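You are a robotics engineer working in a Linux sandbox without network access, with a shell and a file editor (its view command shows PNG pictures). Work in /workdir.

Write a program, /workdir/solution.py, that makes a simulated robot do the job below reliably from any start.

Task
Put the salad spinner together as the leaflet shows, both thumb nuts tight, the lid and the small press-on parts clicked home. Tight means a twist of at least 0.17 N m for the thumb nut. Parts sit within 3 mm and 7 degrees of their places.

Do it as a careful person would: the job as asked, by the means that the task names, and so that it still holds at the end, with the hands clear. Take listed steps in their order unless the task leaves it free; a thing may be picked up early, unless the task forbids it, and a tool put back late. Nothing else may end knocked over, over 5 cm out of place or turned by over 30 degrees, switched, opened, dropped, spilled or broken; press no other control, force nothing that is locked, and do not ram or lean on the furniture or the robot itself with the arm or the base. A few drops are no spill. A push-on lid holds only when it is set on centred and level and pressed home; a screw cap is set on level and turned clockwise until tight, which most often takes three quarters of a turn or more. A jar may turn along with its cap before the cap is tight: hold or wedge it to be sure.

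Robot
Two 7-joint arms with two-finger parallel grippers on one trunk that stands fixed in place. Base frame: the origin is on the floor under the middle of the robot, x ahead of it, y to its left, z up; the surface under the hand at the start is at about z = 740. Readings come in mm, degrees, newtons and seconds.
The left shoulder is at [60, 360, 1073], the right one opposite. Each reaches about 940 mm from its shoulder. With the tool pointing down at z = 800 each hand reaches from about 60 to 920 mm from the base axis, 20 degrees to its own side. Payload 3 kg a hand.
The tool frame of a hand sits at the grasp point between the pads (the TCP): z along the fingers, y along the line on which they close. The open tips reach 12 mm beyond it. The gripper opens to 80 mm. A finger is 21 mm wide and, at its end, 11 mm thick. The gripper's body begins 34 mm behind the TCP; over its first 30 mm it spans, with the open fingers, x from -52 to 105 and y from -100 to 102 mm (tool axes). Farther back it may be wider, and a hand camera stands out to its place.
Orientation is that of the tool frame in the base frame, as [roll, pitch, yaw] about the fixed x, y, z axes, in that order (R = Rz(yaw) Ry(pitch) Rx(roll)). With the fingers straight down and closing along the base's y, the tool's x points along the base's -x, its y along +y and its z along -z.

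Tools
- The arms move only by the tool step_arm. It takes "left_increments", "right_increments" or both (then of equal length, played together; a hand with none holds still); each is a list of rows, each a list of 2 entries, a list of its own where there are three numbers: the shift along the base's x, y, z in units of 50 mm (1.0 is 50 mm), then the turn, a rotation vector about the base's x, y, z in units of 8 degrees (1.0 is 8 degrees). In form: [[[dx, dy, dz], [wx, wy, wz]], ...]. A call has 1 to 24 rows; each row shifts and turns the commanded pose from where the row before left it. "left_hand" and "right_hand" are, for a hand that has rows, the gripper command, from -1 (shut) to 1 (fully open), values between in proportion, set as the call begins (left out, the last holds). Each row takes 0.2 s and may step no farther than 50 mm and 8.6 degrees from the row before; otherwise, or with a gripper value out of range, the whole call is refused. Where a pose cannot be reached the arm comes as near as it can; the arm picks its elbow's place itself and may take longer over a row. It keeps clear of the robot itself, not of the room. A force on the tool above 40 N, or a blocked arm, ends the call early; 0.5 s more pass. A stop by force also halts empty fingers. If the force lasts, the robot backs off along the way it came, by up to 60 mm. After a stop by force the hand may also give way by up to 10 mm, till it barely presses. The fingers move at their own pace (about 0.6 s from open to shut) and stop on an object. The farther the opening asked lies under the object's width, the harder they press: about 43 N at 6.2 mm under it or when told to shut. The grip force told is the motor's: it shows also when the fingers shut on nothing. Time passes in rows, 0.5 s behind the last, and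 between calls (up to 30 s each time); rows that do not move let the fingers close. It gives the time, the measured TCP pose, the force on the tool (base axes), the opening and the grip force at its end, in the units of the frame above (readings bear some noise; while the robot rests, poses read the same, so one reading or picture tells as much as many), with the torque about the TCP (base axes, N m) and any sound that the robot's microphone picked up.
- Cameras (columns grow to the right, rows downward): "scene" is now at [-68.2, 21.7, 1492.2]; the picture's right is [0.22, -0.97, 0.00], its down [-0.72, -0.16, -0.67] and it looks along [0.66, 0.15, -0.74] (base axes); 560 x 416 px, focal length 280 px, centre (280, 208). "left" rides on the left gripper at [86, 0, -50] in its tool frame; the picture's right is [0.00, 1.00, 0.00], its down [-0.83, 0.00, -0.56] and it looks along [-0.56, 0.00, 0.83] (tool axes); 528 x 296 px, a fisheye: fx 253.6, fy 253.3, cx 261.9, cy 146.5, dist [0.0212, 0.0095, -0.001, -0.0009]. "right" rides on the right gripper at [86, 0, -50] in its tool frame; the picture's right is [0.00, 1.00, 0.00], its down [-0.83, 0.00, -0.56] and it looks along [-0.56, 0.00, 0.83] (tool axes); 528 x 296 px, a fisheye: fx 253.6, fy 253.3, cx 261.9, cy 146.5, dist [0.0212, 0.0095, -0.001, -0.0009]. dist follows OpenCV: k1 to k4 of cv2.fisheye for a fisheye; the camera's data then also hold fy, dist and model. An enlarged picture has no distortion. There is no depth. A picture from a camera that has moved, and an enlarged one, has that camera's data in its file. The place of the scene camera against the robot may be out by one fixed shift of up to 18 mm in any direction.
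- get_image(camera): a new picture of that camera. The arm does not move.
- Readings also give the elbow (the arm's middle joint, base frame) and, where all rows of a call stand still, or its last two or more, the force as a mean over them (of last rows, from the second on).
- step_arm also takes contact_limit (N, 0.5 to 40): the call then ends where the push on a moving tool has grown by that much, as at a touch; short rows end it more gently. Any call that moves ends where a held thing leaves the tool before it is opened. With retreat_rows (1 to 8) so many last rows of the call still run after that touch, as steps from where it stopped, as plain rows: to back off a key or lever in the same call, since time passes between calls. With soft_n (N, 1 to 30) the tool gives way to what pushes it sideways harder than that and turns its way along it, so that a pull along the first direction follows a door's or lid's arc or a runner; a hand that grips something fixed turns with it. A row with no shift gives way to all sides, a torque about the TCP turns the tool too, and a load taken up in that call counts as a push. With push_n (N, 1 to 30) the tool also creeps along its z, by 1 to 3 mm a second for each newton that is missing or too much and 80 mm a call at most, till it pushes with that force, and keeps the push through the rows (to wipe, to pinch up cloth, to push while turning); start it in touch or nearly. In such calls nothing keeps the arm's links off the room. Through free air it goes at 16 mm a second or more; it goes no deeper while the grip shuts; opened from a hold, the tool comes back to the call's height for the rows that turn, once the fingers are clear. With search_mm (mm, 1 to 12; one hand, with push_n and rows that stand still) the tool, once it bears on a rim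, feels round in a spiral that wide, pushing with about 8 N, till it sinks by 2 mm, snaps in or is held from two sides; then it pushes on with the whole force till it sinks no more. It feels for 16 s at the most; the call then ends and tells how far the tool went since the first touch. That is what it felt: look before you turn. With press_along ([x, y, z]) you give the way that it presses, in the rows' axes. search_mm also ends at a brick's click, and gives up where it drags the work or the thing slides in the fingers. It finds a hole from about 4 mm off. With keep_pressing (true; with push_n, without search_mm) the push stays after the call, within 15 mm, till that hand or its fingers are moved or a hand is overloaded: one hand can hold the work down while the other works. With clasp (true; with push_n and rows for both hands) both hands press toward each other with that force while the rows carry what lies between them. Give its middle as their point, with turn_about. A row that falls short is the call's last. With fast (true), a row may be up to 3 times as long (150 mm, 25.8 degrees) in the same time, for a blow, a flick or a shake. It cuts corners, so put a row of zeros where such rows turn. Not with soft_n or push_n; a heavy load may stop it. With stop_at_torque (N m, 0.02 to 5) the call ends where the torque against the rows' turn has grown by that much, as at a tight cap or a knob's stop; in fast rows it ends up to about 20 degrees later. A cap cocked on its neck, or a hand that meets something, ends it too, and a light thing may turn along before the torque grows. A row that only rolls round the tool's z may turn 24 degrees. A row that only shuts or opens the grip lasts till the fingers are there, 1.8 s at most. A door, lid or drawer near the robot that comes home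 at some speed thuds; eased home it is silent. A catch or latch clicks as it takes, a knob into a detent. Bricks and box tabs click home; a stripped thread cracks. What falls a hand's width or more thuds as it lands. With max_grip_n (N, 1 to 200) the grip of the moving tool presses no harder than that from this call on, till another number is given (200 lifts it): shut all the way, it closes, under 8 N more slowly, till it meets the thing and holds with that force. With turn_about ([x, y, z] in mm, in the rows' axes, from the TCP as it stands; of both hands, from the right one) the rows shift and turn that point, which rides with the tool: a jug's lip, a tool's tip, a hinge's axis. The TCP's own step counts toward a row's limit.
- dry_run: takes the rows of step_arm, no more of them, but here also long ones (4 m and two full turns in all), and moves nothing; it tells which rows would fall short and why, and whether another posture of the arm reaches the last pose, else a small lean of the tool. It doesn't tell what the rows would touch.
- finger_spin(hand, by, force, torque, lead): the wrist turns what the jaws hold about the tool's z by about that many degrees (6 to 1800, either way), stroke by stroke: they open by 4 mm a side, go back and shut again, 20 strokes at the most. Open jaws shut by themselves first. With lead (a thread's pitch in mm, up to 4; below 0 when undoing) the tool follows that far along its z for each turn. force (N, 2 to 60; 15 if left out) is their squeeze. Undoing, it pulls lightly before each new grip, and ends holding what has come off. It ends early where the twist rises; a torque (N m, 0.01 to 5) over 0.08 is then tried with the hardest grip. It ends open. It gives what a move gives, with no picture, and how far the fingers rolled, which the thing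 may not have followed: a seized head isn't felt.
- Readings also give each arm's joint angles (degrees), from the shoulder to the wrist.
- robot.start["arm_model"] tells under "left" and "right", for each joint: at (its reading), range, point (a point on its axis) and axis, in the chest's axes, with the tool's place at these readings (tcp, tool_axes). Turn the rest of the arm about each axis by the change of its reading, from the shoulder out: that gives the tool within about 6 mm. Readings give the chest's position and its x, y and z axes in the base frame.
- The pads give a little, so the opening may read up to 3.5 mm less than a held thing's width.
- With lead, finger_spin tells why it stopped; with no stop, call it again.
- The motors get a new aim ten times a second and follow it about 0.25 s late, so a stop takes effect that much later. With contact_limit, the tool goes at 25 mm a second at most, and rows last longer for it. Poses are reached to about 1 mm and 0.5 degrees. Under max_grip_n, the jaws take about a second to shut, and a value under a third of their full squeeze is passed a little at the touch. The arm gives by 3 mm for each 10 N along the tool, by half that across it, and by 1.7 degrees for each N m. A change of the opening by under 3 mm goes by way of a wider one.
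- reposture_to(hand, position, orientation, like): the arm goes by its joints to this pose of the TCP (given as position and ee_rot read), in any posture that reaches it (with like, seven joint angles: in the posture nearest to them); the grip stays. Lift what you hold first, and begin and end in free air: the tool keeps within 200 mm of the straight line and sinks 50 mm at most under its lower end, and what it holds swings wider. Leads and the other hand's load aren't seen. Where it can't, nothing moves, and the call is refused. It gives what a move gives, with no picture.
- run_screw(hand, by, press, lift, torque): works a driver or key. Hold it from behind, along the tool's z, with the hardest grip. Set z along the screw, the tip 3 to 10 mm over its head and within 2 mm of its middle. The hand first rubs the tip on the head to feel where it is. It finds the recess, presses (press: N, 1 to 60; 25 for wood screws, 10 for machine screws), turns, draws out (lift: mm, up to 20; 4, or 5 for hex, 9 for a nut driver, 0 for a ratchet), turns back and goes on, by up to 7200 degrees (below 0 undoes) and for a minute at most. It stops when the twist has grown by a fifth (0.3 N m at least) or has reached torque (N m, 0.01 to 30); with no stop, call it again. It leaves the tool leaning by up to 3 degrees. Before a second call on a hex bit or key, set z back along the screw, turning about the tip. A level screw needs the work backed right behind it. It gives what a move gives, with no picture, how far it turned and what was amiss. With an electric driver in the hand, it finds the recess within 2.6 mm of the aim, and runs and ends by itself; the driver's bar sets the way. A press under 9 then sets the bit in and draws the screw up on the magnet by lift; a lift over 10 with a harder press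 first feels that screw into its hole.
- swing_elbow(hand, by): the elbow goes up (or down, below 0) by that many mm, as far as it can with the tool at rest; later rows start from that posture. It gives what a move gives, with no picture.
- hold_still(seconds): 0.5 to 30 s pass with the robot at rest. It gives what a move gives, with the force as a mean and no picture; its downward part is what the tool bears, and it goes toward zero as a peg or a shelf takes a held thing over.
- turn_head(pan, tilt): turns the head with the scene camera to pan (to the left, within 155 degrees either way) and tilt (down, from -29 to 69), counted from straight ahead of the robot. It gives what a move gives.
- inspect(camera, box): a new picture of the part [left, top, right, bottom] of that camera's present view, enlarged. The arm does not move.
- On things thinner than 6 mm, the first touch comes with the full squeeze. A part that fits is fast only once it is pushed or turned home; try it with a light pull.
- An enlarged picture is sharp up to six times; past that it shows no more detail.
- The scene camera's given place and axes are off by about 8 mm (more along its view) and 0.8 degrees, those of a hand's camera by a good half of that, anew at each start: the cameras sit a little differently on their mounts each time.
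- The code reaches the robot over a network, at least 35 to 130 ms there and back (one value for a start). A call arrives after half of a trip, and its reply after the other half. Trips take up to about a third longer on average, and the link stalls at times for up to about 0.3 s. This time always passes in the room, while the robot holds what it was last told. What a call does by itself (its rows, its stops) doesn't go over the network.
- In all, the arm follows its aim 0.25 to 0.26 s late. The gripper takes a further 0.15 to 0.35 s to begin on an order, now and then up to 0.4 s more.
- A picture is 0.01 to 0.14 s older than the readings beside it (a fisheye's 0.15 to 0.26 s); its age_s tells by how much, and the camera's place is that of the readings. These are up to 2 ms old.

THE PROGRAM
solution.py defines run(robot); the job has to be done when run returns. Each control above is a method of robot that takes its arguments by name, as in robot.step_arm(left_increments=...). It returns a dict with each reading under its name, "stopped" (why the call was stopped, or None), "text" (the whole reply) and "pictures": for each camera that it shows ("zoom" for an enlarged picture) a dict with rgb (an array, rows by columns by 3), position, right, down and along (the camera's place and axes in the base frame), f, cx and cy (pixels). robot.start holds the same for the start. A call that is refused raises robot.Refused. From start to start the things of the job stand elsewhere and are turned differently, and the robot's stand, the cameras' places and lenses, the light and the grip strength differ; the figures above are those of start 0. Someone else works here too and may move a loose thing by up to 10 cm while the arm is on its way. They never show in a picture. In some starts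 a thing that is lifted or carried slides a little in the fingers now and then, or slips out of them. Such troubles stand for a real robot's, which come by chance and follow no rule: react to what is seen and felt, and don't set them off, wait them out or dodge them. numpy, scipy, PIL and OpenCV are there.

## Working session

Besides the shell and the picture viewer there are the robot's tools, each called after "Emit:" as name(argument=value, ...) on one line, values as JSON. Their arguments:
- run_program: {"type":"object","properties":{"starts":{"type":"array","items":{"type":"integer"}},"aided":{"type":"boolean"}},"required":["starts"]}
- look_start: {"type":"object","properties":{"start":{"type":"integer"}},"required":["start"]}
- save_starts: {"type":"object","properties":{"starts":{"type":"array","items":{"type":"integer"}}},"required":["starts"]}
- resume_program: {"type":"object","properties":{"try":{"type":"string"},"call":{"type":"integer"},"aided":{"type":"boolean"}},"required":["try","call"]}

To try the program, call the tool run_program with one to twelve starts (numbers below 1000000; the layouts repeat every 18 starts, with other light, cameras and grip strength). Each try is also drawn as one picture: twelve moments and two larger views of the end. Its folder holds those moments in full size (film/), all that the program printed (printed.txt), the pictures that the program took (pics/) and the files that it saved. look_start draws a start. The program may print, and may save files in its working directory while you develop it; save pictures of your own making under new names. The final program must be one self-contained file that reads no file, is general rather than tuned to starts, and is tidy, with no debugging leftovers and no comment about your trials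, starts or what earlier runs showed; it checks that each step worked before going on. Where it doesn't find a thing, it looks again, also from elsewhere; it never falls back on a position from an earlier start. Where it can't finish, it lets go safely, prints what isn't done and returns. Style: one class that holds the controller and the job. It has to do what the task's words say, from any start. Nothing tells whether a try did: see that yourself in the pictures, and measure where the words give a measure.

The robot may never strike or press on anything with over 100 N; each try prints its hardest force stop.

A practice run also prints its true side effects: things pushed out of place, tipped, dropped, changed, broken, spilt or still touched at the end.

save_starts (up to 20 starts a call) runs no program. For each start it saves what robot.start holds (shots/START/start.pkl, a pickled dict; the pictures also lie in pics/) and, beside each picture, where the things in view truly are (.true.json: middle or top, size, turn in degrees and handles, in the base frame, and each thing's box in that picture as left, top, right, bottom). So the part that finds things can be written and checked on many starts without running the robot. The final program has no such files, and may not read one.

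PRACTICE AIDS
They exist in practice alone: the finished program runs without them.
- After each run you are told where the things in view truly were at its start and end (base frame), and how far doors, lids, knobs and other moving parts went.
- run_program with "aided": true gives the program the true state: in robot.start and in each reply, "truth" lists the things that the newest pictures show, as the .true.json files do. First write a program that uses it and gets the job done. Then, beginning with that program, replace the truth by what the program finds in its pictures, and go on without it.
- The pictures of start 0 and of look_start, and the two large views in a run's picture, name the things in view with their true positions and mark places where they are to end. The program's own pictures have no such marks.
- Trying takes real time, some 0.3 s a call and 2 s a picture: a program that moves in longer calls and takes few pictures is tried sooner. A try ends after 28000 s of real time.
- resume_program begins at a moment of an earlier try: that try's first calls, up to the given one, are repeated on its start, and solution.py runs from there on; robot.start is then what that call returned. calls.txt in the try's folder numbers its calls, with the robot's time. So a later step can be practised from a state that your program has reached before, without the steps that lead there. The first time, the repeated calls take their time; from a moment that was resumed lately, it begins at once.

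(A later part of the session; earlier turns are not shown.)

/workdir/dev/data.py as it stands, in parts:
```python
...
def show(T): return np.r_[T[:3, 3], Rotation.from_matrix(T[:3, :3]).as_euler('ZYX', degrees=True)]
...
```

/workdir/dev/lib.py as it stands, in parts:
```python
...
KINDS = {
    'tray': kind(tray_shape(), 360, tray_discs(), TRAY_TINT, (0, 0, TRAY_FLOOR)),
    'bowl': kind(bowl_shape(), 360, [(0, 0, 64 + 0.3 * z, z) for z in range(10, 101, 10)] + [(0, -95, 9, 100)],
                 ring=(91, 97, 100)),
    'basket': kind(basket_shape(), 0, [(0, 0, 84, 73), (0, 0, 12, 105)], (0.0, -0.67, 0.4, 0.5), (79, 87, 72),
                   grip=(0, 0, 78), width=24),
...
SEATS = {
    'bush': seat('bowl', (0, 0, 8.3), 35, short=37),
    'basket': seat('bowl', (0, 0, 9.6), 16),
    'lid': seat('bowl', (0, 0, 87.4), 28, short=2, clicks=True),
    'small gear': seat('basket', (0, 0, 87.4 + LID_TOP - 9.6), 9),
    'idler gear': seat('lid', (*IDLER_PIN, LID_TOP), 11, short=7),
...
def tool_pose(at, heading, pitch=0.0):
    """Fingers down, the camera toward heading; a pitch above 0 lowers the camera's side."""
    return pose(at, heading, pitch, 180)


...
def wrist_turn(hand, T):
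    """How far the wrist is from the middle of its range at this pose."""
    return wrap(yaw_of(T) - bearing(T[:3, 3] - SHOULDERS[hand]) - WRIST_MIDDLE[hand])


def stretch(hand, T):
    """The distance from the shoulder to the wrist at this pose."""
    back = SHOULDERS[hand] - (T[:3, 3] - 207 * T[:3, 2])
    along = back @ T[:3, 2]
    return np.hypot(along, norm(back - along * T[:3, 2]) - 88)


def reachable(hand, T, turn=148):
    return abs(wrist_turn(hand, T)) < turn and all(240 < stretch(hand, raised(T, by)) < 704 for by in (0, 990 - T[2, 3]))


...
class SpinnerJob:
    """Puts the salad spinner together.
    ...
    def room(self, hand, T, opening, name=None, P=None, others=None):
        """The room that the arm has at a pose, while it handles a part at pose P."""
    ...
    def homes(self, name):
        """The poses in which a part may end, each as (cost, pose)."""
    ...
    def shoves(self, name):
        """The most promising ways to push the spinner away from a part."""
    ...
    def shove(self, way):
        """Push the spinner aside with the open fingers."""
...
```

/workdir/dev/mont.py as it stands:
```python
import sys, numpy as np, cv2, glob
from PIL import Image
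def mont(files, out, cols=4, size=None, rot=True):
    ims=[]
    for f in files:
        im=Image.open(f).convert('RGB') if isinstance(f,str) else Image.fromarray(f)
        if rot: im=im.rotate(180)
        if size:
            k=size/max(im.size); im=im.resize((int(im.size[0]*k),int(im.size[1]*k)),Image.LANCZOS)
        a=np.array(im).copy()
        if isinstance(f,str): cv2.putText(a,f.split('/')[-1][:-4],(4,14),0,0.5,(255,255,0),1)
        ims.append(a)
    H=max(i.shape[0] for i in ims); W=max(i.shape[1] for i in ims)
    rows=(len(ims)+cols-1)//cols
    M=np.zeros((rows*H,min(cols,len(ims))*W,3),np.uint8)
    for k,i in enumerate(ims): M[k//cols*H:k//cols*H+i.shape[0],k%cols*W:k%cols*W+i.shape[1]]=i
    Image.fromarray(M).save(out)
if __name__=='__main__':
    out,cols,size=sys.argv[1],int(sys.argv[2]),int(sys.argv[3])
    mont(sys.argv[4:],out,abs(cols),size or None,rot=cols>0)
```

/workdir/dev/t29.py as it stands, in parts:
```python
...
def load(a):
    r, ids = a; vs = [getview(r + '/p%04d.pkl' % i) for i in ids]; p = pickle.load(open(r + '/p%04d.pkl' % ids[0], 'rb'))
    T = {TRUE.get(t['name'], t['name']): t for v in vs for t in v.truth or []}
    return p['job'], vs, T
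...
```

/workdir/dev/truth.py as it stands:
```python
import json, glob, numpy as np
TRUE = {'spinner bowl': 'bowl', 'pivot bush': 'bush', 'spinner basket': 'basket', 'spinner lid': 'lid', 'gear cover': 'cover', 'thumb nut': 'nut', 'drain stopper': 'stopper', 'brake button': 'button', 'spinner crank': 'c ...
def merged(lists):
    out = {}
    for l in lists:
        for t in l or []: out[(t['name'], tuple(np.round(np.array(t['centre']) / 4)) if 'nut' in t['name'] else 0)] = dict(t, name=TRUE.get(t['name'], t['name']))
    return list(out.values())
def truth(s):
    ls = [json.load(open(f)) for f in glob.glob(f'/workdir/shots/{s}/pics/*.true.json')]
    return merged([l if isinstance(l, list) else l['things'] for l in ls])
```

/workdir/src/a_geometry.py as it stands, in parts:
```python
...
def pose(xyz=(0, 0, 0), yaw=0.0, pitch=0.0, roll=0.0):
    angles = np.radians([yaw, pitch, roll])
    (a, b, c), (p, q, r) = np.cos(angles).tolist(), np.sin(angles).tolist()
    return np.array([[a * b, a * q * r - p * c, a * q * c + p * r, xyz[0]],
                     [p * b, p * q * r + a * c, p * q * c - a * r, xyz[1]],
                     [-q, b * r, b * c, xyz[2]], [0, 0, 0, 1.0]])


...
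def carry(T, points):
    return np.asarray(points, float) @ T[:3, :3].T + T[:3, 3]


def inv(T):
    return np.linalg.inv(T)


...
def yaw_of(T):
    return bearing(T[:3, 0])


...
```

Emit:
run_program(starts=[66,67,68,69,70,71,72,73,74,75,76,77])

```text
start 66: the program ran to its end; ended at 1106 s after 647 calls; force stops 0; side effects: none; picture: runs/049_start66/film.png
truly, at the start (base frame, mm): spinner bowl middle [576.0, 221.0, 790.0], turned -96.0 degrees; pivot bush middle [552.0, 42.0, 748.0], turned 1.0 degrees; spinner basket middle [823.0, 555.0, 792.0], turned -100.0 degrees; small gear middle [624.0, -104.0, 749.0], turned 179.0 degrees; idler gear middle [780.0, 55.0, 745.0], turned -95.0 degrees; large gear middle [757.0, -320.0, 764.0], turned 23.0 degrees; gear cover middle [745.0, -114.0, 758.0], turned -90.0 degrees; spinner crank middle [764.0, 166.0, 753.0], turned -93.0 degrees; spinner lid middle [606.0, 492.0, 778.0], turned -94.0 degrees; thumb nut middle [452.0, -177.0, 747.0], turned -73.0 degrees; thumb nut middle [836.0, 32.0, 747.0], turned 88.0 degrees; brake button middle [500.0, -334.0, 751.0], turned 72.0 degrees; drain stopper middle [715.0, 111.0, 751.0], turned 19.0 degrees; axle cap middle [523.0, -47.0, 750.0], turned 154.0 degrees; spinner grip middle [644.0, -160.0, 759.0], turned 52.0 degrees; gear tray middle [645.0, -114.0, 749.0], turned -90.0 degrees
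truly, at the end (base frame, mm): spinner bowl middle [563.0, 207.0, 790.0], turned -108.0 degrees; pivot bush middle [567.0, 206.0, 756.0], turned -73.0 degrees; spinner basket middle [566.0, 206.0, 802.0], turned -142.0 degrees; small gear middle [566.0, 206.0, 850.0], turned -140.0 degrees; idler gear middle [581.0, 182.0, 850.0], turned 140.0 degrees; large gear middle [549.0, 151.0, 869.0], turned -101.0 degrees; gear cover middle [555.0, 194.0, 859.0], turned -108.0 degrees; spinner crank middle [564.0, 148.0, 891.0], turned -11.0 degrees; spinner lid middle [567.0, 206.0, 866.0], turned -108.0 degrees; thumb nut middle [515.0, 198.0, 868.0], turned 98.0 degrees; thumb nut middle [583.0, 255.0, 868.0], turned 11.0 degrees; brake button middle [567.0, 206.0, 871.0], turned -22.0 degrees; drain stopper middle [515.0, 260.0, 847.0], turned 40.0 degrees; axle cap middle [549.0, 151.0, 902.0], turned 125.0 degrees; spinner grip middle [585.0, 144.0, 900.0], turned 44.0 degrees; red napkin middle [616.0, -646.0, 762.0]
cover: the cover is no longer where it was
The salad spinner is put together.

start 67: the program ran to its end; ended at 1068 s after 607 calls; force stops 0; side effects: none; picture: runs/049_start67/film.png
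truly, at the start (base frame, mm): spinner bowl middle [574.0, 295.0, 790.0], turned -97.0 degrees; pivot bush middle [605.0, -163.0, 748.0], turned 7.0 degrees; spinner basket middle [775.0, 627.0, 792.0], turned 7.0 degrees; small gear middle [643.0, -34.0, 749.0], turned 88.0 degrees; idler gear middle [646.0, 51.0, 749.0], turned -174.0 degrees; large gear middle [804.0, 183.0, 764.0], turned 76.0 degrees; gear cover middle [745.0, -14.0, 758.0], turned -90.0 degrees; spinner crank middle [783.0, 312.0, 753.0], turned -36.0 degrees; spinner lid middle [552.0, 540.0, 778.0], turned 90.0 degrees; thumb nut middle [713.0, 230.0, 747.0], turned -6.0 degrees; thumb nut middle [548.0, 141.0, 747.0], turned -84.0 degrees; brake button middle [571.0, -211.0, 751.0], turned -153.0 degrees; drain stopper middle [664.0, 162.0, 751.0], turned -2.0 degrees; axle cap middle [458.0, -54.0, 746.0], turned 144.0 degrees; spinner grip middle [640.0, 90.0, 759.0], turned 37.0 degrees; gear tray middle [645.0, -14.0, 749.0], turned -90.0 degrees
truly, at the end (base frame, mm): spinner bowl middle [566.0, 275.0, 790.0], turned -103.0 degrees; pivot bush middle [570.0, 274.0, 756.0], turned -111.0 degrees; spinner basket middle [570.0, 273.0, 802.0], turned -17.0 degrees; small gear middle [570.0, 273.0, 850.0], turned -17.0 degrees; idler gear middle [586.0, 251.0, 850.0], turned 139.0 degrees; large gear middle [556.0, 218.0, 869.0], turned 144.0 degrees; gear cover middle [560.0, 261.0, 859.0], turned -104.0 degrees; spinner crank middle [569.0, 208.0, 891.0], turned -36.0 degrees; spinner lid middle [570.0, 274.0, 866.0], turned -104.0 degrees; thumb nut middle [583.0, 324.0, 868.0], turned -51.0 degrees; thumb nut middle [520.0, 261.0, 868.0], turned 72.0 degrees; brake button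 middle [571.0, 274.0, 871.0], turned -78.0 degrees; drain stopper middle [515.0, 323.0, 847.0], turned 98.0 degrees; axle cap middle [556.0, 217.0, 901.0], turned 123.0 degrees; spinner grip middle [586.0, 196.0, 900.0], turned -75.0 degrees; red napkin middle [616.0, -546.0, 762.0]
The salad spinner is put together.

start 68: the program ran to its end; ended at 1173 s after 728 calls; force stops 0; side effects: none; picture: runs/049_start68/film.png
truly, at the start (base frame, mm): spinner bowl middle [655.0, 146.0, 790.0], turned 173.0 degrees; pivot bush middle [792.0, 99.0, 748.0], turned -165.0 degrees; spinner basket middle [837.0, 514.0, 792.0], turned 86.0 degrees; small gear middle [474.0, 94.0, 745.0], turned 68.0 degrees; idler gear middle [642.0, -1.0, 745.0], turned -131.0 degrees; large gear middle [631.0, -144.0, 768.0], turned 41.0 degrees; gear cover middle [745.0, -164.0, 758.0], turned -90.0 degrees; spinner crank middle [515.0, -354.0, 753.0], turned 79.0 degrees; spinner lid middle [585.0, 416.0, 778.0], turned -106.0 degrees; thumb nut middle [705.0, -357.0, 747.0], turned -124.0 degrees; thumb nut middle [545.0, -127.0, 751.0], turned 61.0 degrees; brake button middle [572.0, -4.0, 751.0], turned -64.0 degrees; drain stopper middle [499.0, -137.0, 755.0], turned -13.0 degrees; axle cap middle [464.0, -237.0, 746.0], turned 89.0 degrees; spinner grip middle [827.0, -147.0, 755.0], turned 1.0 degrees; gear tray middle [645.0, -164.0, 749.0], turned -90.0 degrees
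truly, at the end (base frame, mm): spinner bowl middle [641.0, 260.0, 790.0], turned 172.0 degrees; spinner basket middle [640.0, 256.0, 802.0], turned 59.0 degrees; small gear middle [641.0, 257.0, 850.0], turned -120.0 degrees; idler gear middle [620.0, 238.0, 850.0], turned -77.0 degrees; large gear middle [584.0, 265.0, 869.0], turned 82.0 degrees; gear cover middle [628.0, 266.0, 859.0], turned 172.0 degrees; spinner crank middle [582.0, 249.0, 891.0], turned -97.0 degrees; spinner lid middle [641.0, 256.0, 866.0], turned 171.0 degrees; thumb nut middle [624.0, 305.0, 868.0], turned -167.0 degrees; thumb nut middle [692.0, 248.0, 868.0], turned -62.0 degrees; brake button middle [641.0, 257.0, 871.0], turned -53.0 degrees; drain stopper middle [685.0, 316.0, 847.0], turned -9.0 degrees; axle cap middle [583.0, 265.0, 901.0], turned -161.0 degrees; spinner grip middle [579.0, 228.0, 900.0], turned -58.0 degrees; red napkin middle [616.0, -697.0, 762.0]
The salad spinner is put together.

start 69: the program ran to its end; ended at 1099 s after 639 calls; force stops 0; side effects: none; picture: runs/049_start69/film.png
truly, at the start (base frame, mm): spinner bowl middle [665.0, 255.0, 790.0], turned -89.0 degrees; pivot bush middle [612.0, -79.0, 752.0], turned -75.0 degrees; spinner basket middle [879.0, 642.0, 792.0], turned 171.0 degrees; small gear middle [673.0, -173.0, 749.0], turned -118.0 degrees; idler gear middle [581.0, -151.0, 749.0], turned -70.0 degrees; large gear middle [710.0, 6.0, 768.0], turned -90.0 degrees; gear cover middle [795.0, -64.0, 758.0], turned -90.0 degrees; spinner crank middle [877.0, 309.0, 753.0], turned 62.0 degrees; spinner lid middle [630.0, 483.0, 778.0], turned -99.0 degrees; thumb nut middle [598.0, -221.0, 747.0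], turned 49.0 degrees; thumb nut middle [689.0, -68.0, 751.0], turned -81.0 degrees; brake button middle [499.0, 22.0, 751.0], turned 66.0 degrees; drain stopper middle [688.0, 125.0, 751.0], turned 160.0 degrees; axle cap middle [672.0, -109.0, 750.0], turned -24.0 degrees; spinner grip middle [852.0, 136.0, 755.0], turned -80.0 degrees; gear tray middle [695.0, -64.0, 749.0], turned -90.0 degrees
truly, at the end (base frame, mm): spinner bowl middle [658.0, 244.0, 790.0], turned -97.0 degrees; pivot bush middle [662.0, 244.0, 756.0], turned -67.0 degrees; spinner basket middle [662.0, 243.0, 802.0], turned -60.0 degrees; small gear middle [662.0, 243.0, 850.0], turned -59.0 degrees; idler gear middle [680.0, 223.0, 850.0], turned -56.0 degrees; large gear middle [654.0, 186.0, 869.0], turned -93.0 degrees; gear cover middle [652.0, 229.0, 859.0], turned -98.0 degrees; spinner crank middle [670.0, 185.0, 891.0], turned -3.0 degrees; spinner lid middle [662.0, 243.0, 866.0], turned -98.0 degrees; thumb nut middle [613.0, 226.0, 868.0], turned -153.0 degrees; thumb nut middle [669.0, 295.0, 868.0], turned 130.0 degrees; brake button middle [661.0, 243.0, 871.0], turned 140.0 degrees; drain stopper middle [601.0, 287.0, 847.0], turned 105.0 degrees; axle cap middle [654.0, 186.0, 902.0], turned -39.0 degrees; spinner grip middle [691.0, 184.0, 900.0], turned -68.0 degrees; red napkin middle [666.0, -597.0, 762.0]
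The salad spinner is put together.

start 70: the program ran to its end; ended at 1231 s after 698 calls; force stops 0; side effects: none; picture: runs/049_start70/film.png
truly, at the start (base frame, mm): spinner bowl middle [495.0, 136.0, 790.0], turned -90.0 degrees; pivot bush middle [664.0, 125.0, 748.0], turned 70.0 degrees; spinner basket middle [703.0, 288.0, 792.0], turned -87.0 degrees; small gear middle [743.0, 134.0, 745.0], turned 46.0 degrees; idler gear middle [542.0, -326.0, 745.0], turned 100.0 degrees; large gear middle [560.0, -94.0, 768.0], turned -90.0 degrees; gear cover middle [645.0, -164.0, 758.0], turned -90.0 degrees; spinner crank middle [748.0, 10.0, 753.0], turned -20.0 degrees; spinner lid middle [497.0, 443.0, 778.0], turned -91.0 degrees; thumb nut middle [364.0, 70.0, 747.0], turned -52.0 degrees; thumb nut middle [831.0, -121.0, 747.0], turned -10.0 degrees; brake button middle [658.0, 31.0, 751.0], turned 16.0 degrees; drain stopper middle [404.0, -150.0, 755.0], turned 76.0 degrees; axle cap middle [784.0, -122.0, 746.0], turned -134.0 degrees; spinner grip middle [649.0, -363.0, 755.0], turned 100.0 degrees; gear tray middle [545.0, -164.0, 749.0], turned -90.0 degrees
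truly, at the end (base frame, mm): spinner bowl middle [482.0, 123.0, 790.0], turned -89.0 degrees; pivot bush middle [486.0, 123.0, 756.0], turned 5.0 degrees; spinner basket middle [486.0, 123.0, 802.0], turned -113.0 degrees; small gear middle [486.0, 124.0, 850.0], turned -112.0 degrees; idler gear middle [507.0, 106.0, 850.0], turned -179.0 degrees; large gear middle [488.0, 65.0, 869.0], turned -93.0 degrees; gear cover middle [478.0, 108.0, 859.0], turned -88.0 degrees; spinner crank middle [504.0, 64.0, 891.0], turned -3.0 degrees; spinner lid middle [486.0, 123.0, 866.0], turned -88.0 degrees; thumb nut middle [484.0, 175.0, 868.0], turned 21.0 degrees; thumb nut middle [441.0, 98.0, 868.0], turned 22.0 degrees; brake button middle [486.0, 124.0, 871.0], turned 66.0 degrees; drain stopper middle [419.0, 156.0, 847.0], turned 51.0 degrees; axle cap middle [488.0, 65.0, 902.0], turned 60.0 degrees; spinner grip middle [525.0, 63.0, 900.0], turned -58.0 degrees; red napkin middle [516.0, -696.0, 762.0]
basket: the basket is no longer where it was
The salad spinner is put together.

start 71: the program ran to its end; ended at 1037 s after 630 calls; force stops 0; side effects: none; picture: runs/049_start71/film.png
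truly, at the start (base frame, mm): spinner bowl middle [625.0, 275.0, 790.0], turned -125.0 degrees; pivot bush middle [524.0, -78.0, 752.0], turned 87.0 degrees; spinner basket middle [846.0, 701.0, 792.0], turned 54.0 degrees; small gear middle [648.0, -96.0, 749.0], turned -135.0 degrees; idler gear middle [531.0, 27.0, 749.0], turned 52.0 degrees; large gear middle [821.0, 358.0, 764.0], turned -7.0 degrees; gear cover middle [753.0, 16.0, 758.0], turned -96.0 degrees; spinner crank middle [625.0, 24.0, 757.0], turned 71.0 degrees; spinner lid middle [573.0, 620.0, 778.0], turned 81.0 degrees; thumb nut middle [452.0, 119.0, 747.0], turned -142.0 degrees; thumb nut middle [519.0, -177.0, 747.0], turned 174.0 degrees; brake button middle [465.0, 34.0, 751.0], turned -18.0 degrees; drain stopper middle [571.0, -132.0, 755.0], turned 0.0 degrees; axle cap middle [455.0, 194.0, 746.0], turned 134.0 degrees; spinner grip middle [704.0, -104.0, 759.0], turned -62.0 degrees; gear tray middle [645.0, -14.0, 749.0], turned -90.0 degrees
truly, at the end (base frame, mm): spinner bowl middle [619.0, 275.0, 790.0], turned -126.0 degrees; pivot bush middle [622.0, 272.0, 756.0], turned -10.0 degrees; spinner basket middle [623.0, 272.0, 802.0], turned 29.0 degrees; small gear middle [623.0, 272.0, 850.0], turned 29.0 degrees; idler gear middle [629.0, 245.0, 850.0], turned 57.0 degrees; large gear middle [589.0, 225.0, 869.0], turned -41.0 degrees; gear cover middle [608.0, 264.0, 859.0], turned -125.0 degrees; spinner crank middle [600.0, 237.0, 891.0], turned 49.0 degrees; spinner lid middle [622.0, 272.0, 866.0], turned -125.0 degrees; thumb nut middle [652.0, 315.0, 868.0], turned 88.0 degrees; thumb nut middle [571.0, 279.0, 868.0], turned -155.0 degrees; brake button middle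 [623.0, 272.0, 871.0], turned -32.0 degrees; drain stopper middle [589.0, 339.0, 847.0], turned -25.0 degrees; axle cap middle [589.0, 225.0, 902.0], turned -79.0 degrees; spinner grip middle [613.0, 253.0, 900.0], turned -56.0 degrees; red napkin middle [616.0, -546.0, 762.0]
bush: the bush is no longer where it was
The salad spinner is put together.

start 72: the program ran to its end; ended at 1411 s after 834 calls; force stops 0; side effects: none; picture: runs/049_start72/film.png
truly, at the start (base frame, mm): spinner bowl middle [566.0, 288.0, 790.0], turned 83.0 degrees; pivot bush middle [653.0, -65.0, 752.0], turned -131.0 degrees; spinner basket middle [757.0, 530.0, 792.0], turned -91.0 degrees; small gear middle [623.0, -221.0, 745.0], turned -13.0 degrees; idler gear middle [601.0, 114.0, 745.0], turned 67.0 degrees; large gear middle [660.0, 6.0, 768.0], turned -90.0 degrees; gear cover middle [745.0, -64.0, 758.0], turned -90.0 degrees; spinner crank middle [523.0, -245.0, 753.0], turned 53.0 degrees; spinner lid middle [541.0, 525.0, 778.0], turned 3.0 degrees; thumb nut middle [725.0, 135.0, 747.0], turned -64.0 degrees; thumb nut middle [483.0, 96.0, 747.0], turned 175.0 degrees; brake button middle [821.0, -114.0, 751.0], turned 180.0 degrees; drain stopper middle [478.0, 143.0, 751.0], turned 56.0 degrees; axle cap middle [455.0, -129.0, 746.0], turned 134.0 degrees; spinner grip middle [846.0, 8.0, 750.0], turned 94.0 degrees; gear tray middle [645.0, -64.0, 749.0], turned -90.0 degrees
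truly, at the end (base frame, mm): spinner bowl middle [572.0, 292.0, 790.0], turned 81.0 degrees; pivot bush middle [568.0, 293.0, 756.0], turned -167.0 degrees; spinner basket middle [568.0, 293.0, 802.0], turned -114.0 degrees; small gear middle [568.0, 294.0, 850.0], turned 66.0 degrees; idler gear middle [551.0, 314.0, 850.0], turned -9.0 degrees; large gear middle [577.0, 350.0, 869.0], turned -14.0 degrees; gear cover middle [578.0, 306.0, 859.0], turned 82.0 degrees; spinner crank middle [562.0, 354.0, 891.0], turned 166.0 degrees; spinner lid middle [568.0, 293.0, 866.0], turned 81.0 degrees; thumb nut middle [561.0, 242.0, 868.0], turned 164.0 degrees; thumb nut middle [618.0, 310.0, 868.0], turned -45.0 degrees; brake button middle [568.0, 293.0, 871.0], turned 129.0 degrees; drain stopper middle [629.0, 249.0, 847.0], turned 147.0 degrees; axle cap middle [577.0, 351.0, 901.0], turned 138.0 degrees; spinner grip middle [542.0, 360.0, 900.0], turned -100.0 degrees; red napkin middle [616.0, -597.0, 762.0]
idler gear: the idler gear does not sit at home
idler gear: the idler gear was not gripped
idler gear: the idler gear was not gripped
grip: the grip slipped out of the fingers
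grip: the grip slipped out of the fingers
grip: the place for the grip is not free
The salad spinner is put together.

start 73: the program ran to its end; ended at 1341 s after 774 calls; force stops 0; side effects: none; picture: runs/049_start73/film.png
truly, at the start (base frame, mm): spinner bowl middle [725.0, 221.0, 790.0], turned -175.0 degrees; pivot bush middle [680.0, 39.0, 752.0], turned 177.0 degrees; spinner basket middle [874.0, 642.0, 792.0], turned 94.0 degrees; small gear middle [558.0, 148.0, 745.0], turned -84.0 degrees; idler gear middle [632.0, 46.0, 749.0], turned -173.0 degrees; large gear middle [554.0, -251.0, 764.0], turned -162.0 degrees; gear cover middle [795.0, -64.0, 758.0], turned -90.0 degrees; spinner crank middle [878.0, 115.0, 753.0], turned -13.0 degrees; spinner lid middle [631.0, 487.0, 778.0], turned -72.0 degrees; thumb nut middle [732.0, -174.0, 751.0], turned 138.0 degrees; thumb nut middle [498.0, -140.0, 747.0], turned -26.0 degrees; brake button middle [717.0, -229.0, 751.0], turned -172.0 degrees; drain stopper middle [676.0, -44.0, 755.0], turned -165.0 degrees; axle cap middle [514.0, -94.0, 746.0], turned 150.0 degrees; spinner grip middle [644.0, -231.0, 755.0], turned 164.0 degrees; gear tray middle [695.0, -64.0, 749.0], turned -90.0 degrees
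truly, at the end (base frame, mm): spinner bowl middle [656.0, 294.0, 790.0], turned -178.0 degrees; pivot bush middle [656.0, 290.0, 756.0], turned -2.0 degrees; spinner basket middle [655.0, 290.0, 802.0], turned 65.0 degrees; small gear middle [656.0, 289.0, 850.0], turned -115.0 degrees; idler gear middle [639.0, 268.0, 850.0], turned -59.0 degrees; large gear middle [599.0, 287.0, 869.0], turned 134.0 degrees; gear cover middle [640.0, 295.0, 859.0], turned -177.0 degrees; spinner crank middle [587.0, 275.0, 891.0], turned -135.0 degrees; spinner lid middle [656.0, 289.0, 866.0], turned -177.0 degrees; thumb nut middle [708.0, 292.0, 868.0], turned 11.0 degrees; thumb nut middle [630.0, 334.0, 868.0], turned 97.0 degrees; brake button middle [656.0, 289.0, 871.0], turned 52.0 degrees; drain stopper middle [688.0, 357.0, 847.0], turned -153.0 degrees; axle cap middle [598.0, 287.0, 902.0], turned -131.0 degrees; spinner grip middle [572.0, 261.0, 900.0], turned 63.0 degrees; red napkin middle [666.0, -596.0, 762.0]
basket: the basket is no longer where it was
The salad spinner is put together.

start 74: the program ran to its end; ended at 1184 s after 650 calls; force stops 0; side effects: none; picture: runs/049_start74/film.png
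truly, at the start (base frame, mm): spinner bowl middle [645.0, 186.0, 790.0], turned -90.0 degrees; pivot bush middle [595.0, -95.0, 752.0], turned -12.0 degrees; spinner basket middle [793.0, 653.0, 792.0], turned -16.0 degrees; small gear middle [777.0, -299.0, 745.0], turned -67.0 degrees; idler gear middle [812.0, 98.0, 745.0], turned 141.0 degrees; large gear middle [724.0, -20.0, 768.0], turned -89.0 degrees; gear cover middle [810.0, -89.0, 758.0], turned -89.0 degrees; spinner crank middle [633.0, -316.0, 753.0], turned 133.0 degrees; spinner lid middle [705.0, 403.0, 778.0], turned -91.0 degrees; thumb nut middle [505.0, -101.0, 747.0], turned 77.0 degrees; thumb nut middle [567.0, -259.0, 747.0], turned 106.0 degrees; brake button middle [800.0, 261.0, 751.0], turned 152.0 degrees; drain stopper middle [688.0, -150.0, 755.0], turned -13.0 degrees; axle cap middle [513.0, 109.0, 746.0], turned -76.0 degrees; spinner grip middle [578.0, -187.0, 759.0], turned -87.0 degrees; gear tray middle [710.0, -91.0, 749.0], turned -89.0 degrees
truly, at the end (base frame, mm): spinner bowl middle [604.0, 264.0, 790.0], turned -101.0 degrees; pivot bush middle [608.0, 263.0, 756.0], turned -40.0 degrees; spinner basket middle [608.0, 263.0, 802.0], turned -55.0 degrees; small gear middle [608.0, 263.0, 850.0], turned 125.0 degrees; idler gear middle [625.0, 241.0, 850.0], turned -156.0 degrees; large gear middle [598.0, 206.0, 869.0], turned -108.0 degrees; gear cover middle [597.0, 250.0, 859.0], turned -100.0 degrees; spinner crank middle [613.0, 201.0, 891.0], turned -17.0 degrees; spinner lid middle [608.0, 263.0, 866.0], turned -100.0 degrees; thumb nut middle [558.0, 248.0, 868.0], turned -105.0 degrees; thumb nut middle [617.0, 314.0, 868.0], turned -67.0 degrees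; brake button middle [607.0, 263.0, 871.0], turned 174.0 degrees; drain stopper middle [549.0, 309.0, 847.0], turned -147.0 degrees; axle cap middle [597.0, 206.0, 901.0], turned 24.0 degrees; spinner grip middle [633.0, 195.0, 900.0], turned -105.0 degrees; red napkin middle [666.0, -646.0, 762.0]
The salad spinner is put together.

start 75: the program ran to its end; ended at 1236 s after 713 calls; force stops 0; side effects: none; picture: runs/049_start75/film.png
truly, at the start (base frame, mm): spinner bowl middle [590.0, 148.0, 790.0], turned 46.0 degrees; pivot bush middle [595.0, -133.0, 752.0], turned 13.0 degrees; spinner basket middle [840.0, 522.0, 792.0], turned -142.0 degrees; small gear middle [723.0, -422.0, 745.0], turned 93.0 degrees; idler gear middle [823.0, 96.0, 745.0], turned 177.0 degrees; large gear middle [742.0, -43.0, 764.0], turned 78.0 degrees; gear cover middle [758.0, -211.0, 758.0], turned -89.0 degrees; spinner crank middle [461.0, -52.0, 753.0], turned -66.0 degrees; spinner lid middle [585.0, 425.0, 778.0], turned -105.0 degrees; thumb nut middle [610.0, -422.0, 747.0], turned 42.0 degrees; thumb nut middle [462.0, -172.0, 747.0], turned 77.0 degrees; brake button middle [714.0, -353.0, 751.0], turned 139.0 degrees; drain stopper middle [635.0, -322.0, 755.0], turned -172.0 degrees; axle cap middle [546.0, -256.0, 750.0], turned 52.0 degrees; spinner grip middle [593.0, -20.0, 755.0], turned -59.0 degrees; gear tray middle [658.0, -212.0, 749.0], turned -89.0 degrees
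truly, at the end (base frame, mm): spinner bowl middle [592.0, 138.0, 790.0], turned 32.0 degrees; pivot bush middle [590.0, 141.0, 756.0], turned 47.0 degrees; spinner basket middle [590.0, 141.0, 802.0], turned -112.0 degrees; small gear middle [590.0, 142.0, 850.0], turned -21.0 degrees; idler gear middle [595.0, 168.0, 850.0], turned 177.0 degrees; large gear middle [640.0, 172.0, 869.0], turned -60.0 degrees; gear cover middle [608.0, 142.0, 859.0], turned 31.0 degrees; spinner crank middle [626.0, 164.0, 891.0], turned -149.0 degrees; spinner lid middle [590.0, 141.0, 866.0], turned 32.0 degrees; thumb nut middle [546.0, 113.0, 868.0], turned 120.0 degrees; thumb nut middle [635.0, 115.0, 868.0], turned -69.0 degrees; brake button middle [591.0, 141.0, 871.0], turned 150.0 degrees; drain stopper middle [596.0, 66.0, 847.0], turned 167.0 degrees; axle cap middle [639.0, 172.0, 901.0], turned -56.0 degrees; spinner grip middle [608.0, 153.0, 900.0], turned -88.0 degrees; red napkin middle [616.0, -746.0, 762.0]
The salad spinner is put together.

start 76: the program ran to its end; ended at 2607 s after 1458 calls; force stops 0; side effects: none; picture: runs/049_start76/film.png
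truly, at the start (base frame, mm): spinner bowl middle [710.0, 198.0, 790.0], turned 175.0 degrees; pivot bush middle [623.0, -35.0, 752.0], turned -3.0 degrees; spinner basket middle [846.0, 476.0, 792.0], turned 8.0 degrees; small gear middle [550.0, -39.0, 749.0], turned -173.0 degrees; idler gear middle [607.0, -301.0, 745.0], turned 139.0 degrees; large gear middle [532.0, 280.0, 764.0], turned -124.0 degrees; gear cover middle [745.0, -114.0, 758.0], turned -90.0 degrees; spinner crank middle [505.0, 75.0, 753.0], turned -112.0 degrees; spinner lid middle [615.0, 449.0, 778.0], turned -94.0 degrees; thumb nut middle [616.0, 29.0, 747.0], turned -9.0 degrees; thumb nut middle [621.0, -152.0, 751.0], turned 21.0 degrees; brake button middle [507.0, -130.0, 755.0], turned 90.0 degrees; drain stopper middle [662.0, -310.0, 751.0], turned 20.0 degrees; axle cap middle [663.0, -32.0, 750.0], turned -177.0 degrees; spinner grip middle [514.0, -184.0, 759.0], turned 65.0 degrees; gear tray middle [645.0, -114.0, 749.0], turned -90.0 degrees
truly, at the end (base frame, mm): spinner bowl middle [710.0, 213.0, 790.0], turned 176.0 degrees; pivot bush middle [709.0, 209.0, 756.0], turned -7.0 degrees; spinner basket middle [709.0, 209.0, 802.0], turned -8.0 degrees; small gear middle [709.0, 209.0, 850.0], turned -8.0 degrees; idler gear middle [690.0, 190.0, 850.0], turned 10.0 degrees; large gear middle [652.0, 214.0, 869.0], turned -76.0 degrees; gear cover middle [695.0, 218.0, 859.0], turned 175.0 degrees; spinner crank middle [505.0, 75.0, 753.0], turned -112.0 degrees; spinner lid middle [709.0, 209.0, 866.0], turned 175.0 degrees; thumb nut middle [761.0, 204.0, 868.0], turned -149.0 degrees; thumb nut middle [690.0, 257.0, 868.0], turned 107.0 degrees; brake button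 middle [710.0, 209.0, 871.0], turned 105.0 degrees; drain stopper middle [658.0, -104.0, 756.0], turned -137.0 degrees; axle cap middle [663.0, -32.0, 750.0], turned -177.0 degrees; spinner grip middle [514.0, -184.0, 759.0], turned 65.0 degrees; red napkin middle [616.0, -646.0, 762.0]
stopper: the stopper is no longer where it was
stopper: the stopper could not be brought within reach
stopper: the stopper is no longer where it was
stopper: not found: stopper
stopper: not found: stopper
stopper: not found: stopper
stopper: not found: stopper
stopper: not found: stopper
stopper: not found: stopper
Not done: stopper, crank, cap, grip

start 77: the program ran to its end; ended at 1645 s after 821 calls; force stops 0; side effects: none; picture: runs/049_start77/film.png
truly, at the start (base frame, mm): spinner bowl middle [754.0, 299.0, 790.0], turned 4.0 degrees; pivot bush middle [608.0, 305.0, 748.0], turned -163.0 degrees; spinner basket middle [812.0, 621.0, 792.0], turned -28.0 degrees; small gear middle [554.0, 144.0, 745.0], turned 12.0 degrees; idler gear middle [499.0, -106.0, 749.0], turned 119.0 degrees; large gear middle [660.0, 56.0, 768.0], turned -90.0 degrees; gear cover middle [745.0, -14.0, 758.0], turned -90.0 degrees; spinner crank middle [610.0, -177.0, 753.0], turned -164.0 degrees; spinner lid middle [566.0, 540.0, 778.0], turned -82.0 degrees; thumb nut middle [575.0, -252.0, 747.0], turned -130.0 degrees; thumb nut middle [759.0, 153.0, 747.0], turned -135.0 degrees; brake button middle [540.0, 8.0, 755.0], turned -144.0 degrees; drain stopper middle [700.0, -210.0, 751.0], turned -48.0 degrees; axle cap middle [567.0, 221.0, 746.0], turned 178.0 degrees; spinner grip middle [547.0, 95.0, 759.0], turned 42.0 degrees; gear tray middle [645.0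, -14.0, 749.0], turned -90.0 degrees
truly, at the end (base frame, mm): spinner bowl middle [768.0, 276.0, 790.0], turned -8.0 degrees; pivot bush middle [768.0, 280.0, 756.0], turned 125.0 degrees; spinner basket middle [768.0, 279.0, 802.0], turned -39.0 degrees; small gear middle [768.0, 279.0, 850.0], turned -36.0 degrees; idler gear middle [789.0, 298.0, 850.0], turned 177.0 degrees; large gear middle [825.0, 273.0, 869.0], turned -162.0 degrees; gear cover middle [781.0, 270.0, 859.0], turned -7.0 degrees; spinner crank middle [840.0, 277.0, 891.0], turned 18.0 degrees; spinner lid middle [768.0, 280.0, 866.0], turned -7.0 degrees; thumb nut middle [717.0, 287.0, 868.0], turned -37.0 degrees; thumb nut middle [786.0, 231.0, 868.0], turned -71.0 degrees; brake button middle [767.0, 280.0, 871.0], turned -141.0 degrees; drain stopper middle [725.0, 219.0, 847.0], turned -167.0 degrees; axle cap middle [826.0, 273.0, 901.0], turned 171.0 degrees; spinner grip middle [548.0, 95.0, 759.0], turned 42.0 degrees; red napkin middle [616.0, -546.0, 762.0]
grip: there is no room to take the grip
grip: there is no room to take the grip
grip: there is no room to take the grip
grip: there is no room to take the grip
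grip: there is no room to take the grip
grip: there is no room to take the grip
grip: there is no room to take the grip
grip: there is no room to take the grip
grip: there is no room to take the grip
Not done: grip
```

View /workdir/runs/049_start77/film.png

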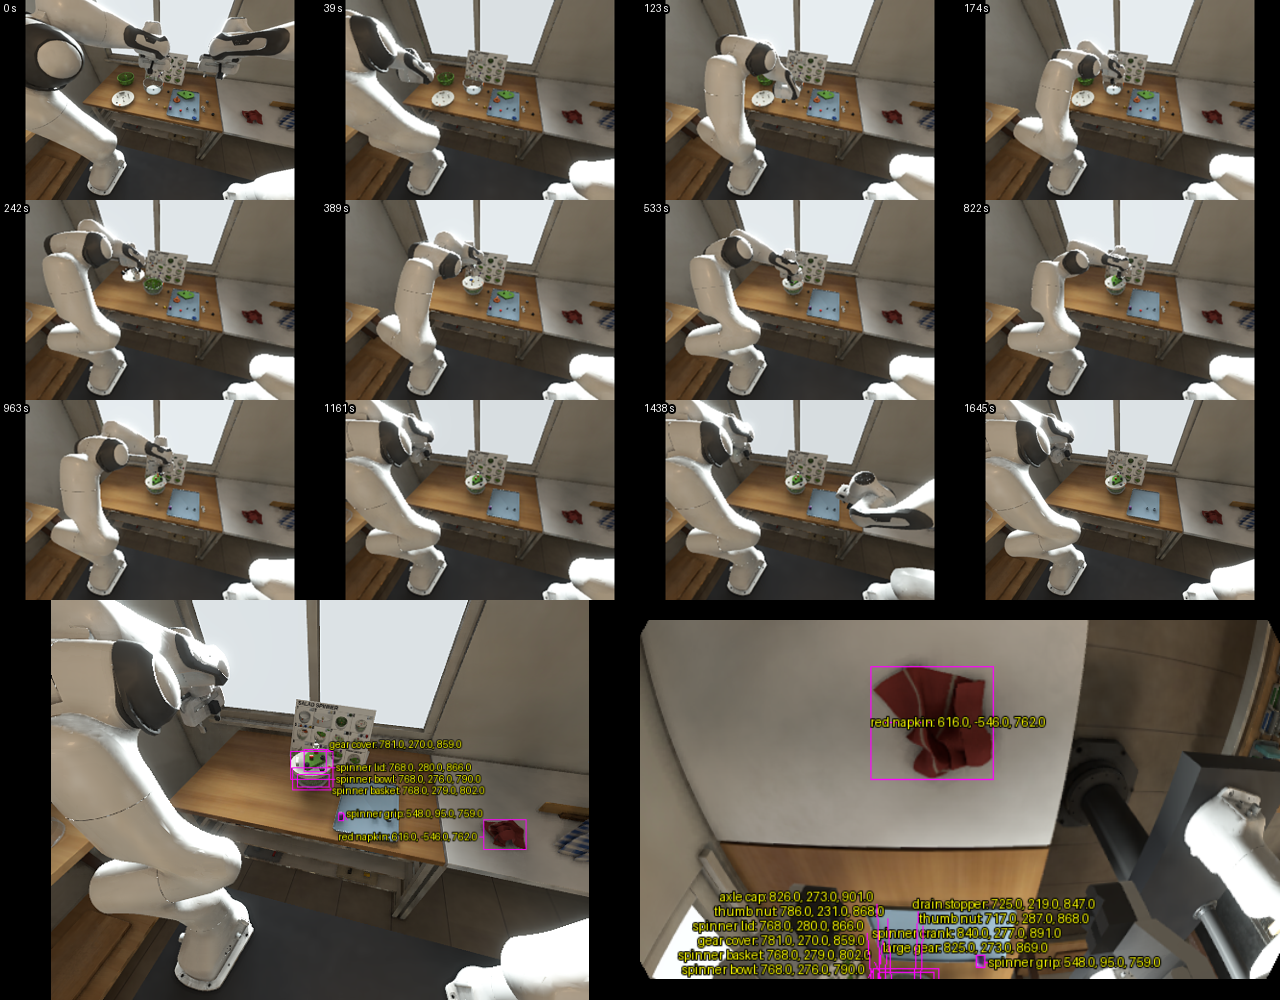

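```bash
cd /workdir && ls runs/049_start76 | head; ls runs/049_start76/pics | wc -l; ls runs/049_start76/pics | head -5; head -5 runs/049_start76/calls.txt | cut -c1-250; cat dev/t13.py
```

```text
calls.txt
film
film.png
pics
printed.txt
solution.py
726
000_left.json
000_left.png
000_right.json
000_right.png
000_scene.json
1 3.2 s step_arm
2 8.7 s step_arm
3 10.5 s step_arm
4 10.6 s inspect
5 13.3 s step_arm
from data import *
from truth import truth
from multiprocessing import Pool
def world(T):
    things = {}
    for t in T:
        n = t['name']
        if n == 'nut': n = 'nut 2' if 'nut 1' in things else 'nut 1'
        if n not in KINDS: continue
        things[n] = true_pose(t) if t['tilt'] < 5 else resting(n, np.array([*t['centre'][:2], t['foot_top_z'][0]]), t['yaw'], KINDS[n].rests[0])
    return things
def job(T):
    things = world(T); L = [t for t in T if t['name'] == 'leaflet']
    j = SpinnerJob.__new__(SpinnerJob); j.things = things; j.fitted = ['bowl']; j.held = {}; j.missed = []; j.station = things['bowl'][:3, 3]; j.leaflet = pose((*L[0]['centre'][:2], 740), L[0]['yaw'] + 90) if L else pose((1020, 200, 740))
    j.ground = cv2.convexHull(np.vstack([carry(T, KINDS[n].mesh.points)[:, :2] for n, T in things.items()]).astype(np.float32)); return j
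def one(a):
    s, seed = a
    T = pickle.load(open([r for r in RUNS if r.endswith(f'start{s}')][0] + '/truth.pkl', 'rb')) if s not in (11, 12, 17) else truth(s)
    j = job(T); out = [str(s)]; t0 = time.time(); rng = np.random.default_rng(seed * 100 + s)
    for n in SEATS:
        if seed and rng.random() < 0.5:
            for _ in range(30):
                P = j.things[n]; at = middle_of(n, P) + polar(rng.uniform(30, 100), rng.uniform(0, 360)); at[2] = floor_at(j.things['tray'], at)
                Q = resting(n, at, rng.uniform(0, 360), rng.choice([0, *KINDS[n].rests]) if seed > 1 else 0)
                if clearance(carry(Q, KINDS[n].mesh.points), j.obstacles(n)) > 5 and cv2.pointPolygonTest(j.ground, tuple(at[:2]), True) > 0: j.things[n] = Q; break
        for k in range(5):
            t1 = time.time()
            try: w = j.plan(n)
            except RuntimeError as e: out.append(f'FAIL {n} {show(j.things[n]).round()} {time.time()-t1:.0f}s'); w = None; break
            if w.shove is not None:
                j.things = {o: pose(w.shove * (o in j.fitted)) @ P for o, P in j.things.items()}; out.append(f'SHOVE{norm(w.shove):.0f}/{norm(j.things["bowl"][:3,3]-j.station):.0f}[{time.time()-t1:.0f}s]'); continue
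            p = tool_angles(w.tool)[1]
            if w.rest is not None: out.append(f'{n}:{w.hand[0]}{p:.0f}' + ('L' if lean_of(j.things[n]) > 45 else '') + (f'({w.cost:.0f})' if w.cost > 7 else '') + (f'[{time.time()-t1:.0f}s]' if time.time() - t1 > 4 else '')); j.things[n] = w.rest
            else:
                if abs(p) > 1 or w.cost > 5: out.append(f'{n}=>{p:.0f}({w.cost:.0f})')
                break
        e = j.seating(n, inv(w.tool) @ j.things[n]) if w else None
        j.things[n] = e.home if e else j.homes(n)[0][1]; j.fitted.append(n)
        if 0: out.append(f'<{n} {e.cost:.1f} h{yaw_of(e.tool)-yaw_of(j.things["bowl"]):.0f}>' if e else '')
    return ' '.join(out) + f' {time.time()-t0:.0f}s'
if __name__ == '__main__':
    for r in Pool(2).imap(one, [(s, int(sys.argv[1])) for s in range(18)]): print(r, flush=True)
```

```bash
cd /workdir/dev && export OMP_NUM_THREADS=1 OPENBLAS_NUM_THREADS=1 && ls ../runs | grep -E "start(5|23|41|59)$"; cat > t41.py <<'EOF'
from data import *
job0 = pickle.load(open(sorted(glob.glob('/workdir/runs/048_start59/s0*.pkl'))[0], 'rb'))
print(show(job0['leaflet']), show(job0['things']['tray']), show(job0['things']['bowl']))
j = SpinnerJob.__new__(SpinnerJob); j.leaflet = job0['leaflet']; j.ground = job0['ground']; j.held = {}; j.missed = []
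j.things = {'tray': job0['things']['tray'], 'bowl': pose((768, 280, 740), -7)}; j.fitted = ['bowl']
for n in list(SEATS)[:-1]:
    hs = j.homes(n); j.things[n] = hs[0][1]
    if n == 'large gear': j.things[n] = pose(hs[0][1][:3, 3], 18)
    if n == 'crank':
        j.things['crank'] = pose((610, -177, 740)); j.things['grip'] = pose((547, 95, 744))
        for c, h in hs:
            out = []
            for hd in range(0, 360, 30):
                held = inv(tool_pose(KINDS['crank'].grip, hd)); T = h @ inv(held)
                out.append('%d:%s%.0f' % (hd, '' if reachable('left', T) else 'X', j.room('left', T, 35, 'crank', h)))
            print('crank', yaw_of(h).round(), round(c, 1), ' '.join(out))
        j.things[n] = pose(hs[0][1][:3, 3], 18)
    j.fitted.append(n)
h = j.homes('grip')[0][1]
for hd in range(0, 360, 20):
    T = tool_pose(carry(h, KINDS['grip'].grip), hd); print(hd, reachable('left', T), round(stretch('left', T)), round(wrist_turn('left', T)), round(j.room('left', T, 29, 'grip', h), 1), end=' | ')
print([(round(s.promise, 1), s.shove.round()) for s in j.shoves('grip')])
EOF
timeout 200 python t41.py
```

```text
018_start5
039_start5
043_start5
047_start41
048_start59
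[1003.05  240.04  740.     -5.26    0.      0.  ] [643.85 -12.35 744.   -90.22   0.     0.  ] [753.29 304.01 740.     3.67   0.     0.  ]
crank 18.0 6.5 0:6 30:3 60:-6 90:-5 120:-6 150:3 180:6 210:3 240:-6 270:X-5 300:X-6 330:3
crank 108.0 2.5 0:7 30:3 60:-6 90:-6 120:-6 150:3 180:X7 210:X3 240:-6 270:-6 300:-6 330:3
crank -162.0 11.5 0:6 30:3 60:-6 90:X-5 120:X-6 150:3 180:6 210:3 240:-6 270:-5 300:-6 330:3
crank -72.0 15.5 0:X7 30:X3 60:-6 90:-6 120:-6 150:3 180:7 210:3 240:-6 270:-6 300:-6 330:3
0 False 717 -130 9.5 | 20 False 717 -110 10.5 | 40 False 717 -90 8.4 | 60 False 717 -70 4.8 | 80 False 717 -50 -3.2 | 100 False 717 -30 -2.8 | 120 False 717 -10 -3.0 | 140 False 717 10 -1.7 | 160 False 717 30 5.1 | 180 False 717 50 9.5 | 200 False 717 70 10.5 | 220 False 717 90 8.4 | 240 False 717 110 4.8 | 260 False 717 130 -3.2 | 280 False 717 150 -2.8 | 300 False 717 170 -3.0 | 320 False 717 -170 -1.7 | 340 False 717 -150 5.1 | [(np.float64(0.1), array([11., 64.,  0.])), (np.float64(-0.4), array([-16.,  94.,   0.])), (np.float64(-1.2), array([ 7., 39.,  0.])), (np.float64(-1.4), array([-11.,  64.,   0.])), (np.float64(-1.9), array([ 4., 25.,  0.])), (np.float64(-2.1), array([-7., 39.,  0.])), (np.float64(-2.5), array([-4., 25.,  0.])), (np.float64(-5.0), array([  4., -25.,   0.])), (np.float64(-5.7), array([ -4., -25.,   0.])), (np.float64(-6.2), array([-13., -22.,   0.])), (np.float64(-7.3), array([ -7., -39.,   0.])), (np.float64(-8.1), array([-20., -35.,   0.]))]
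```

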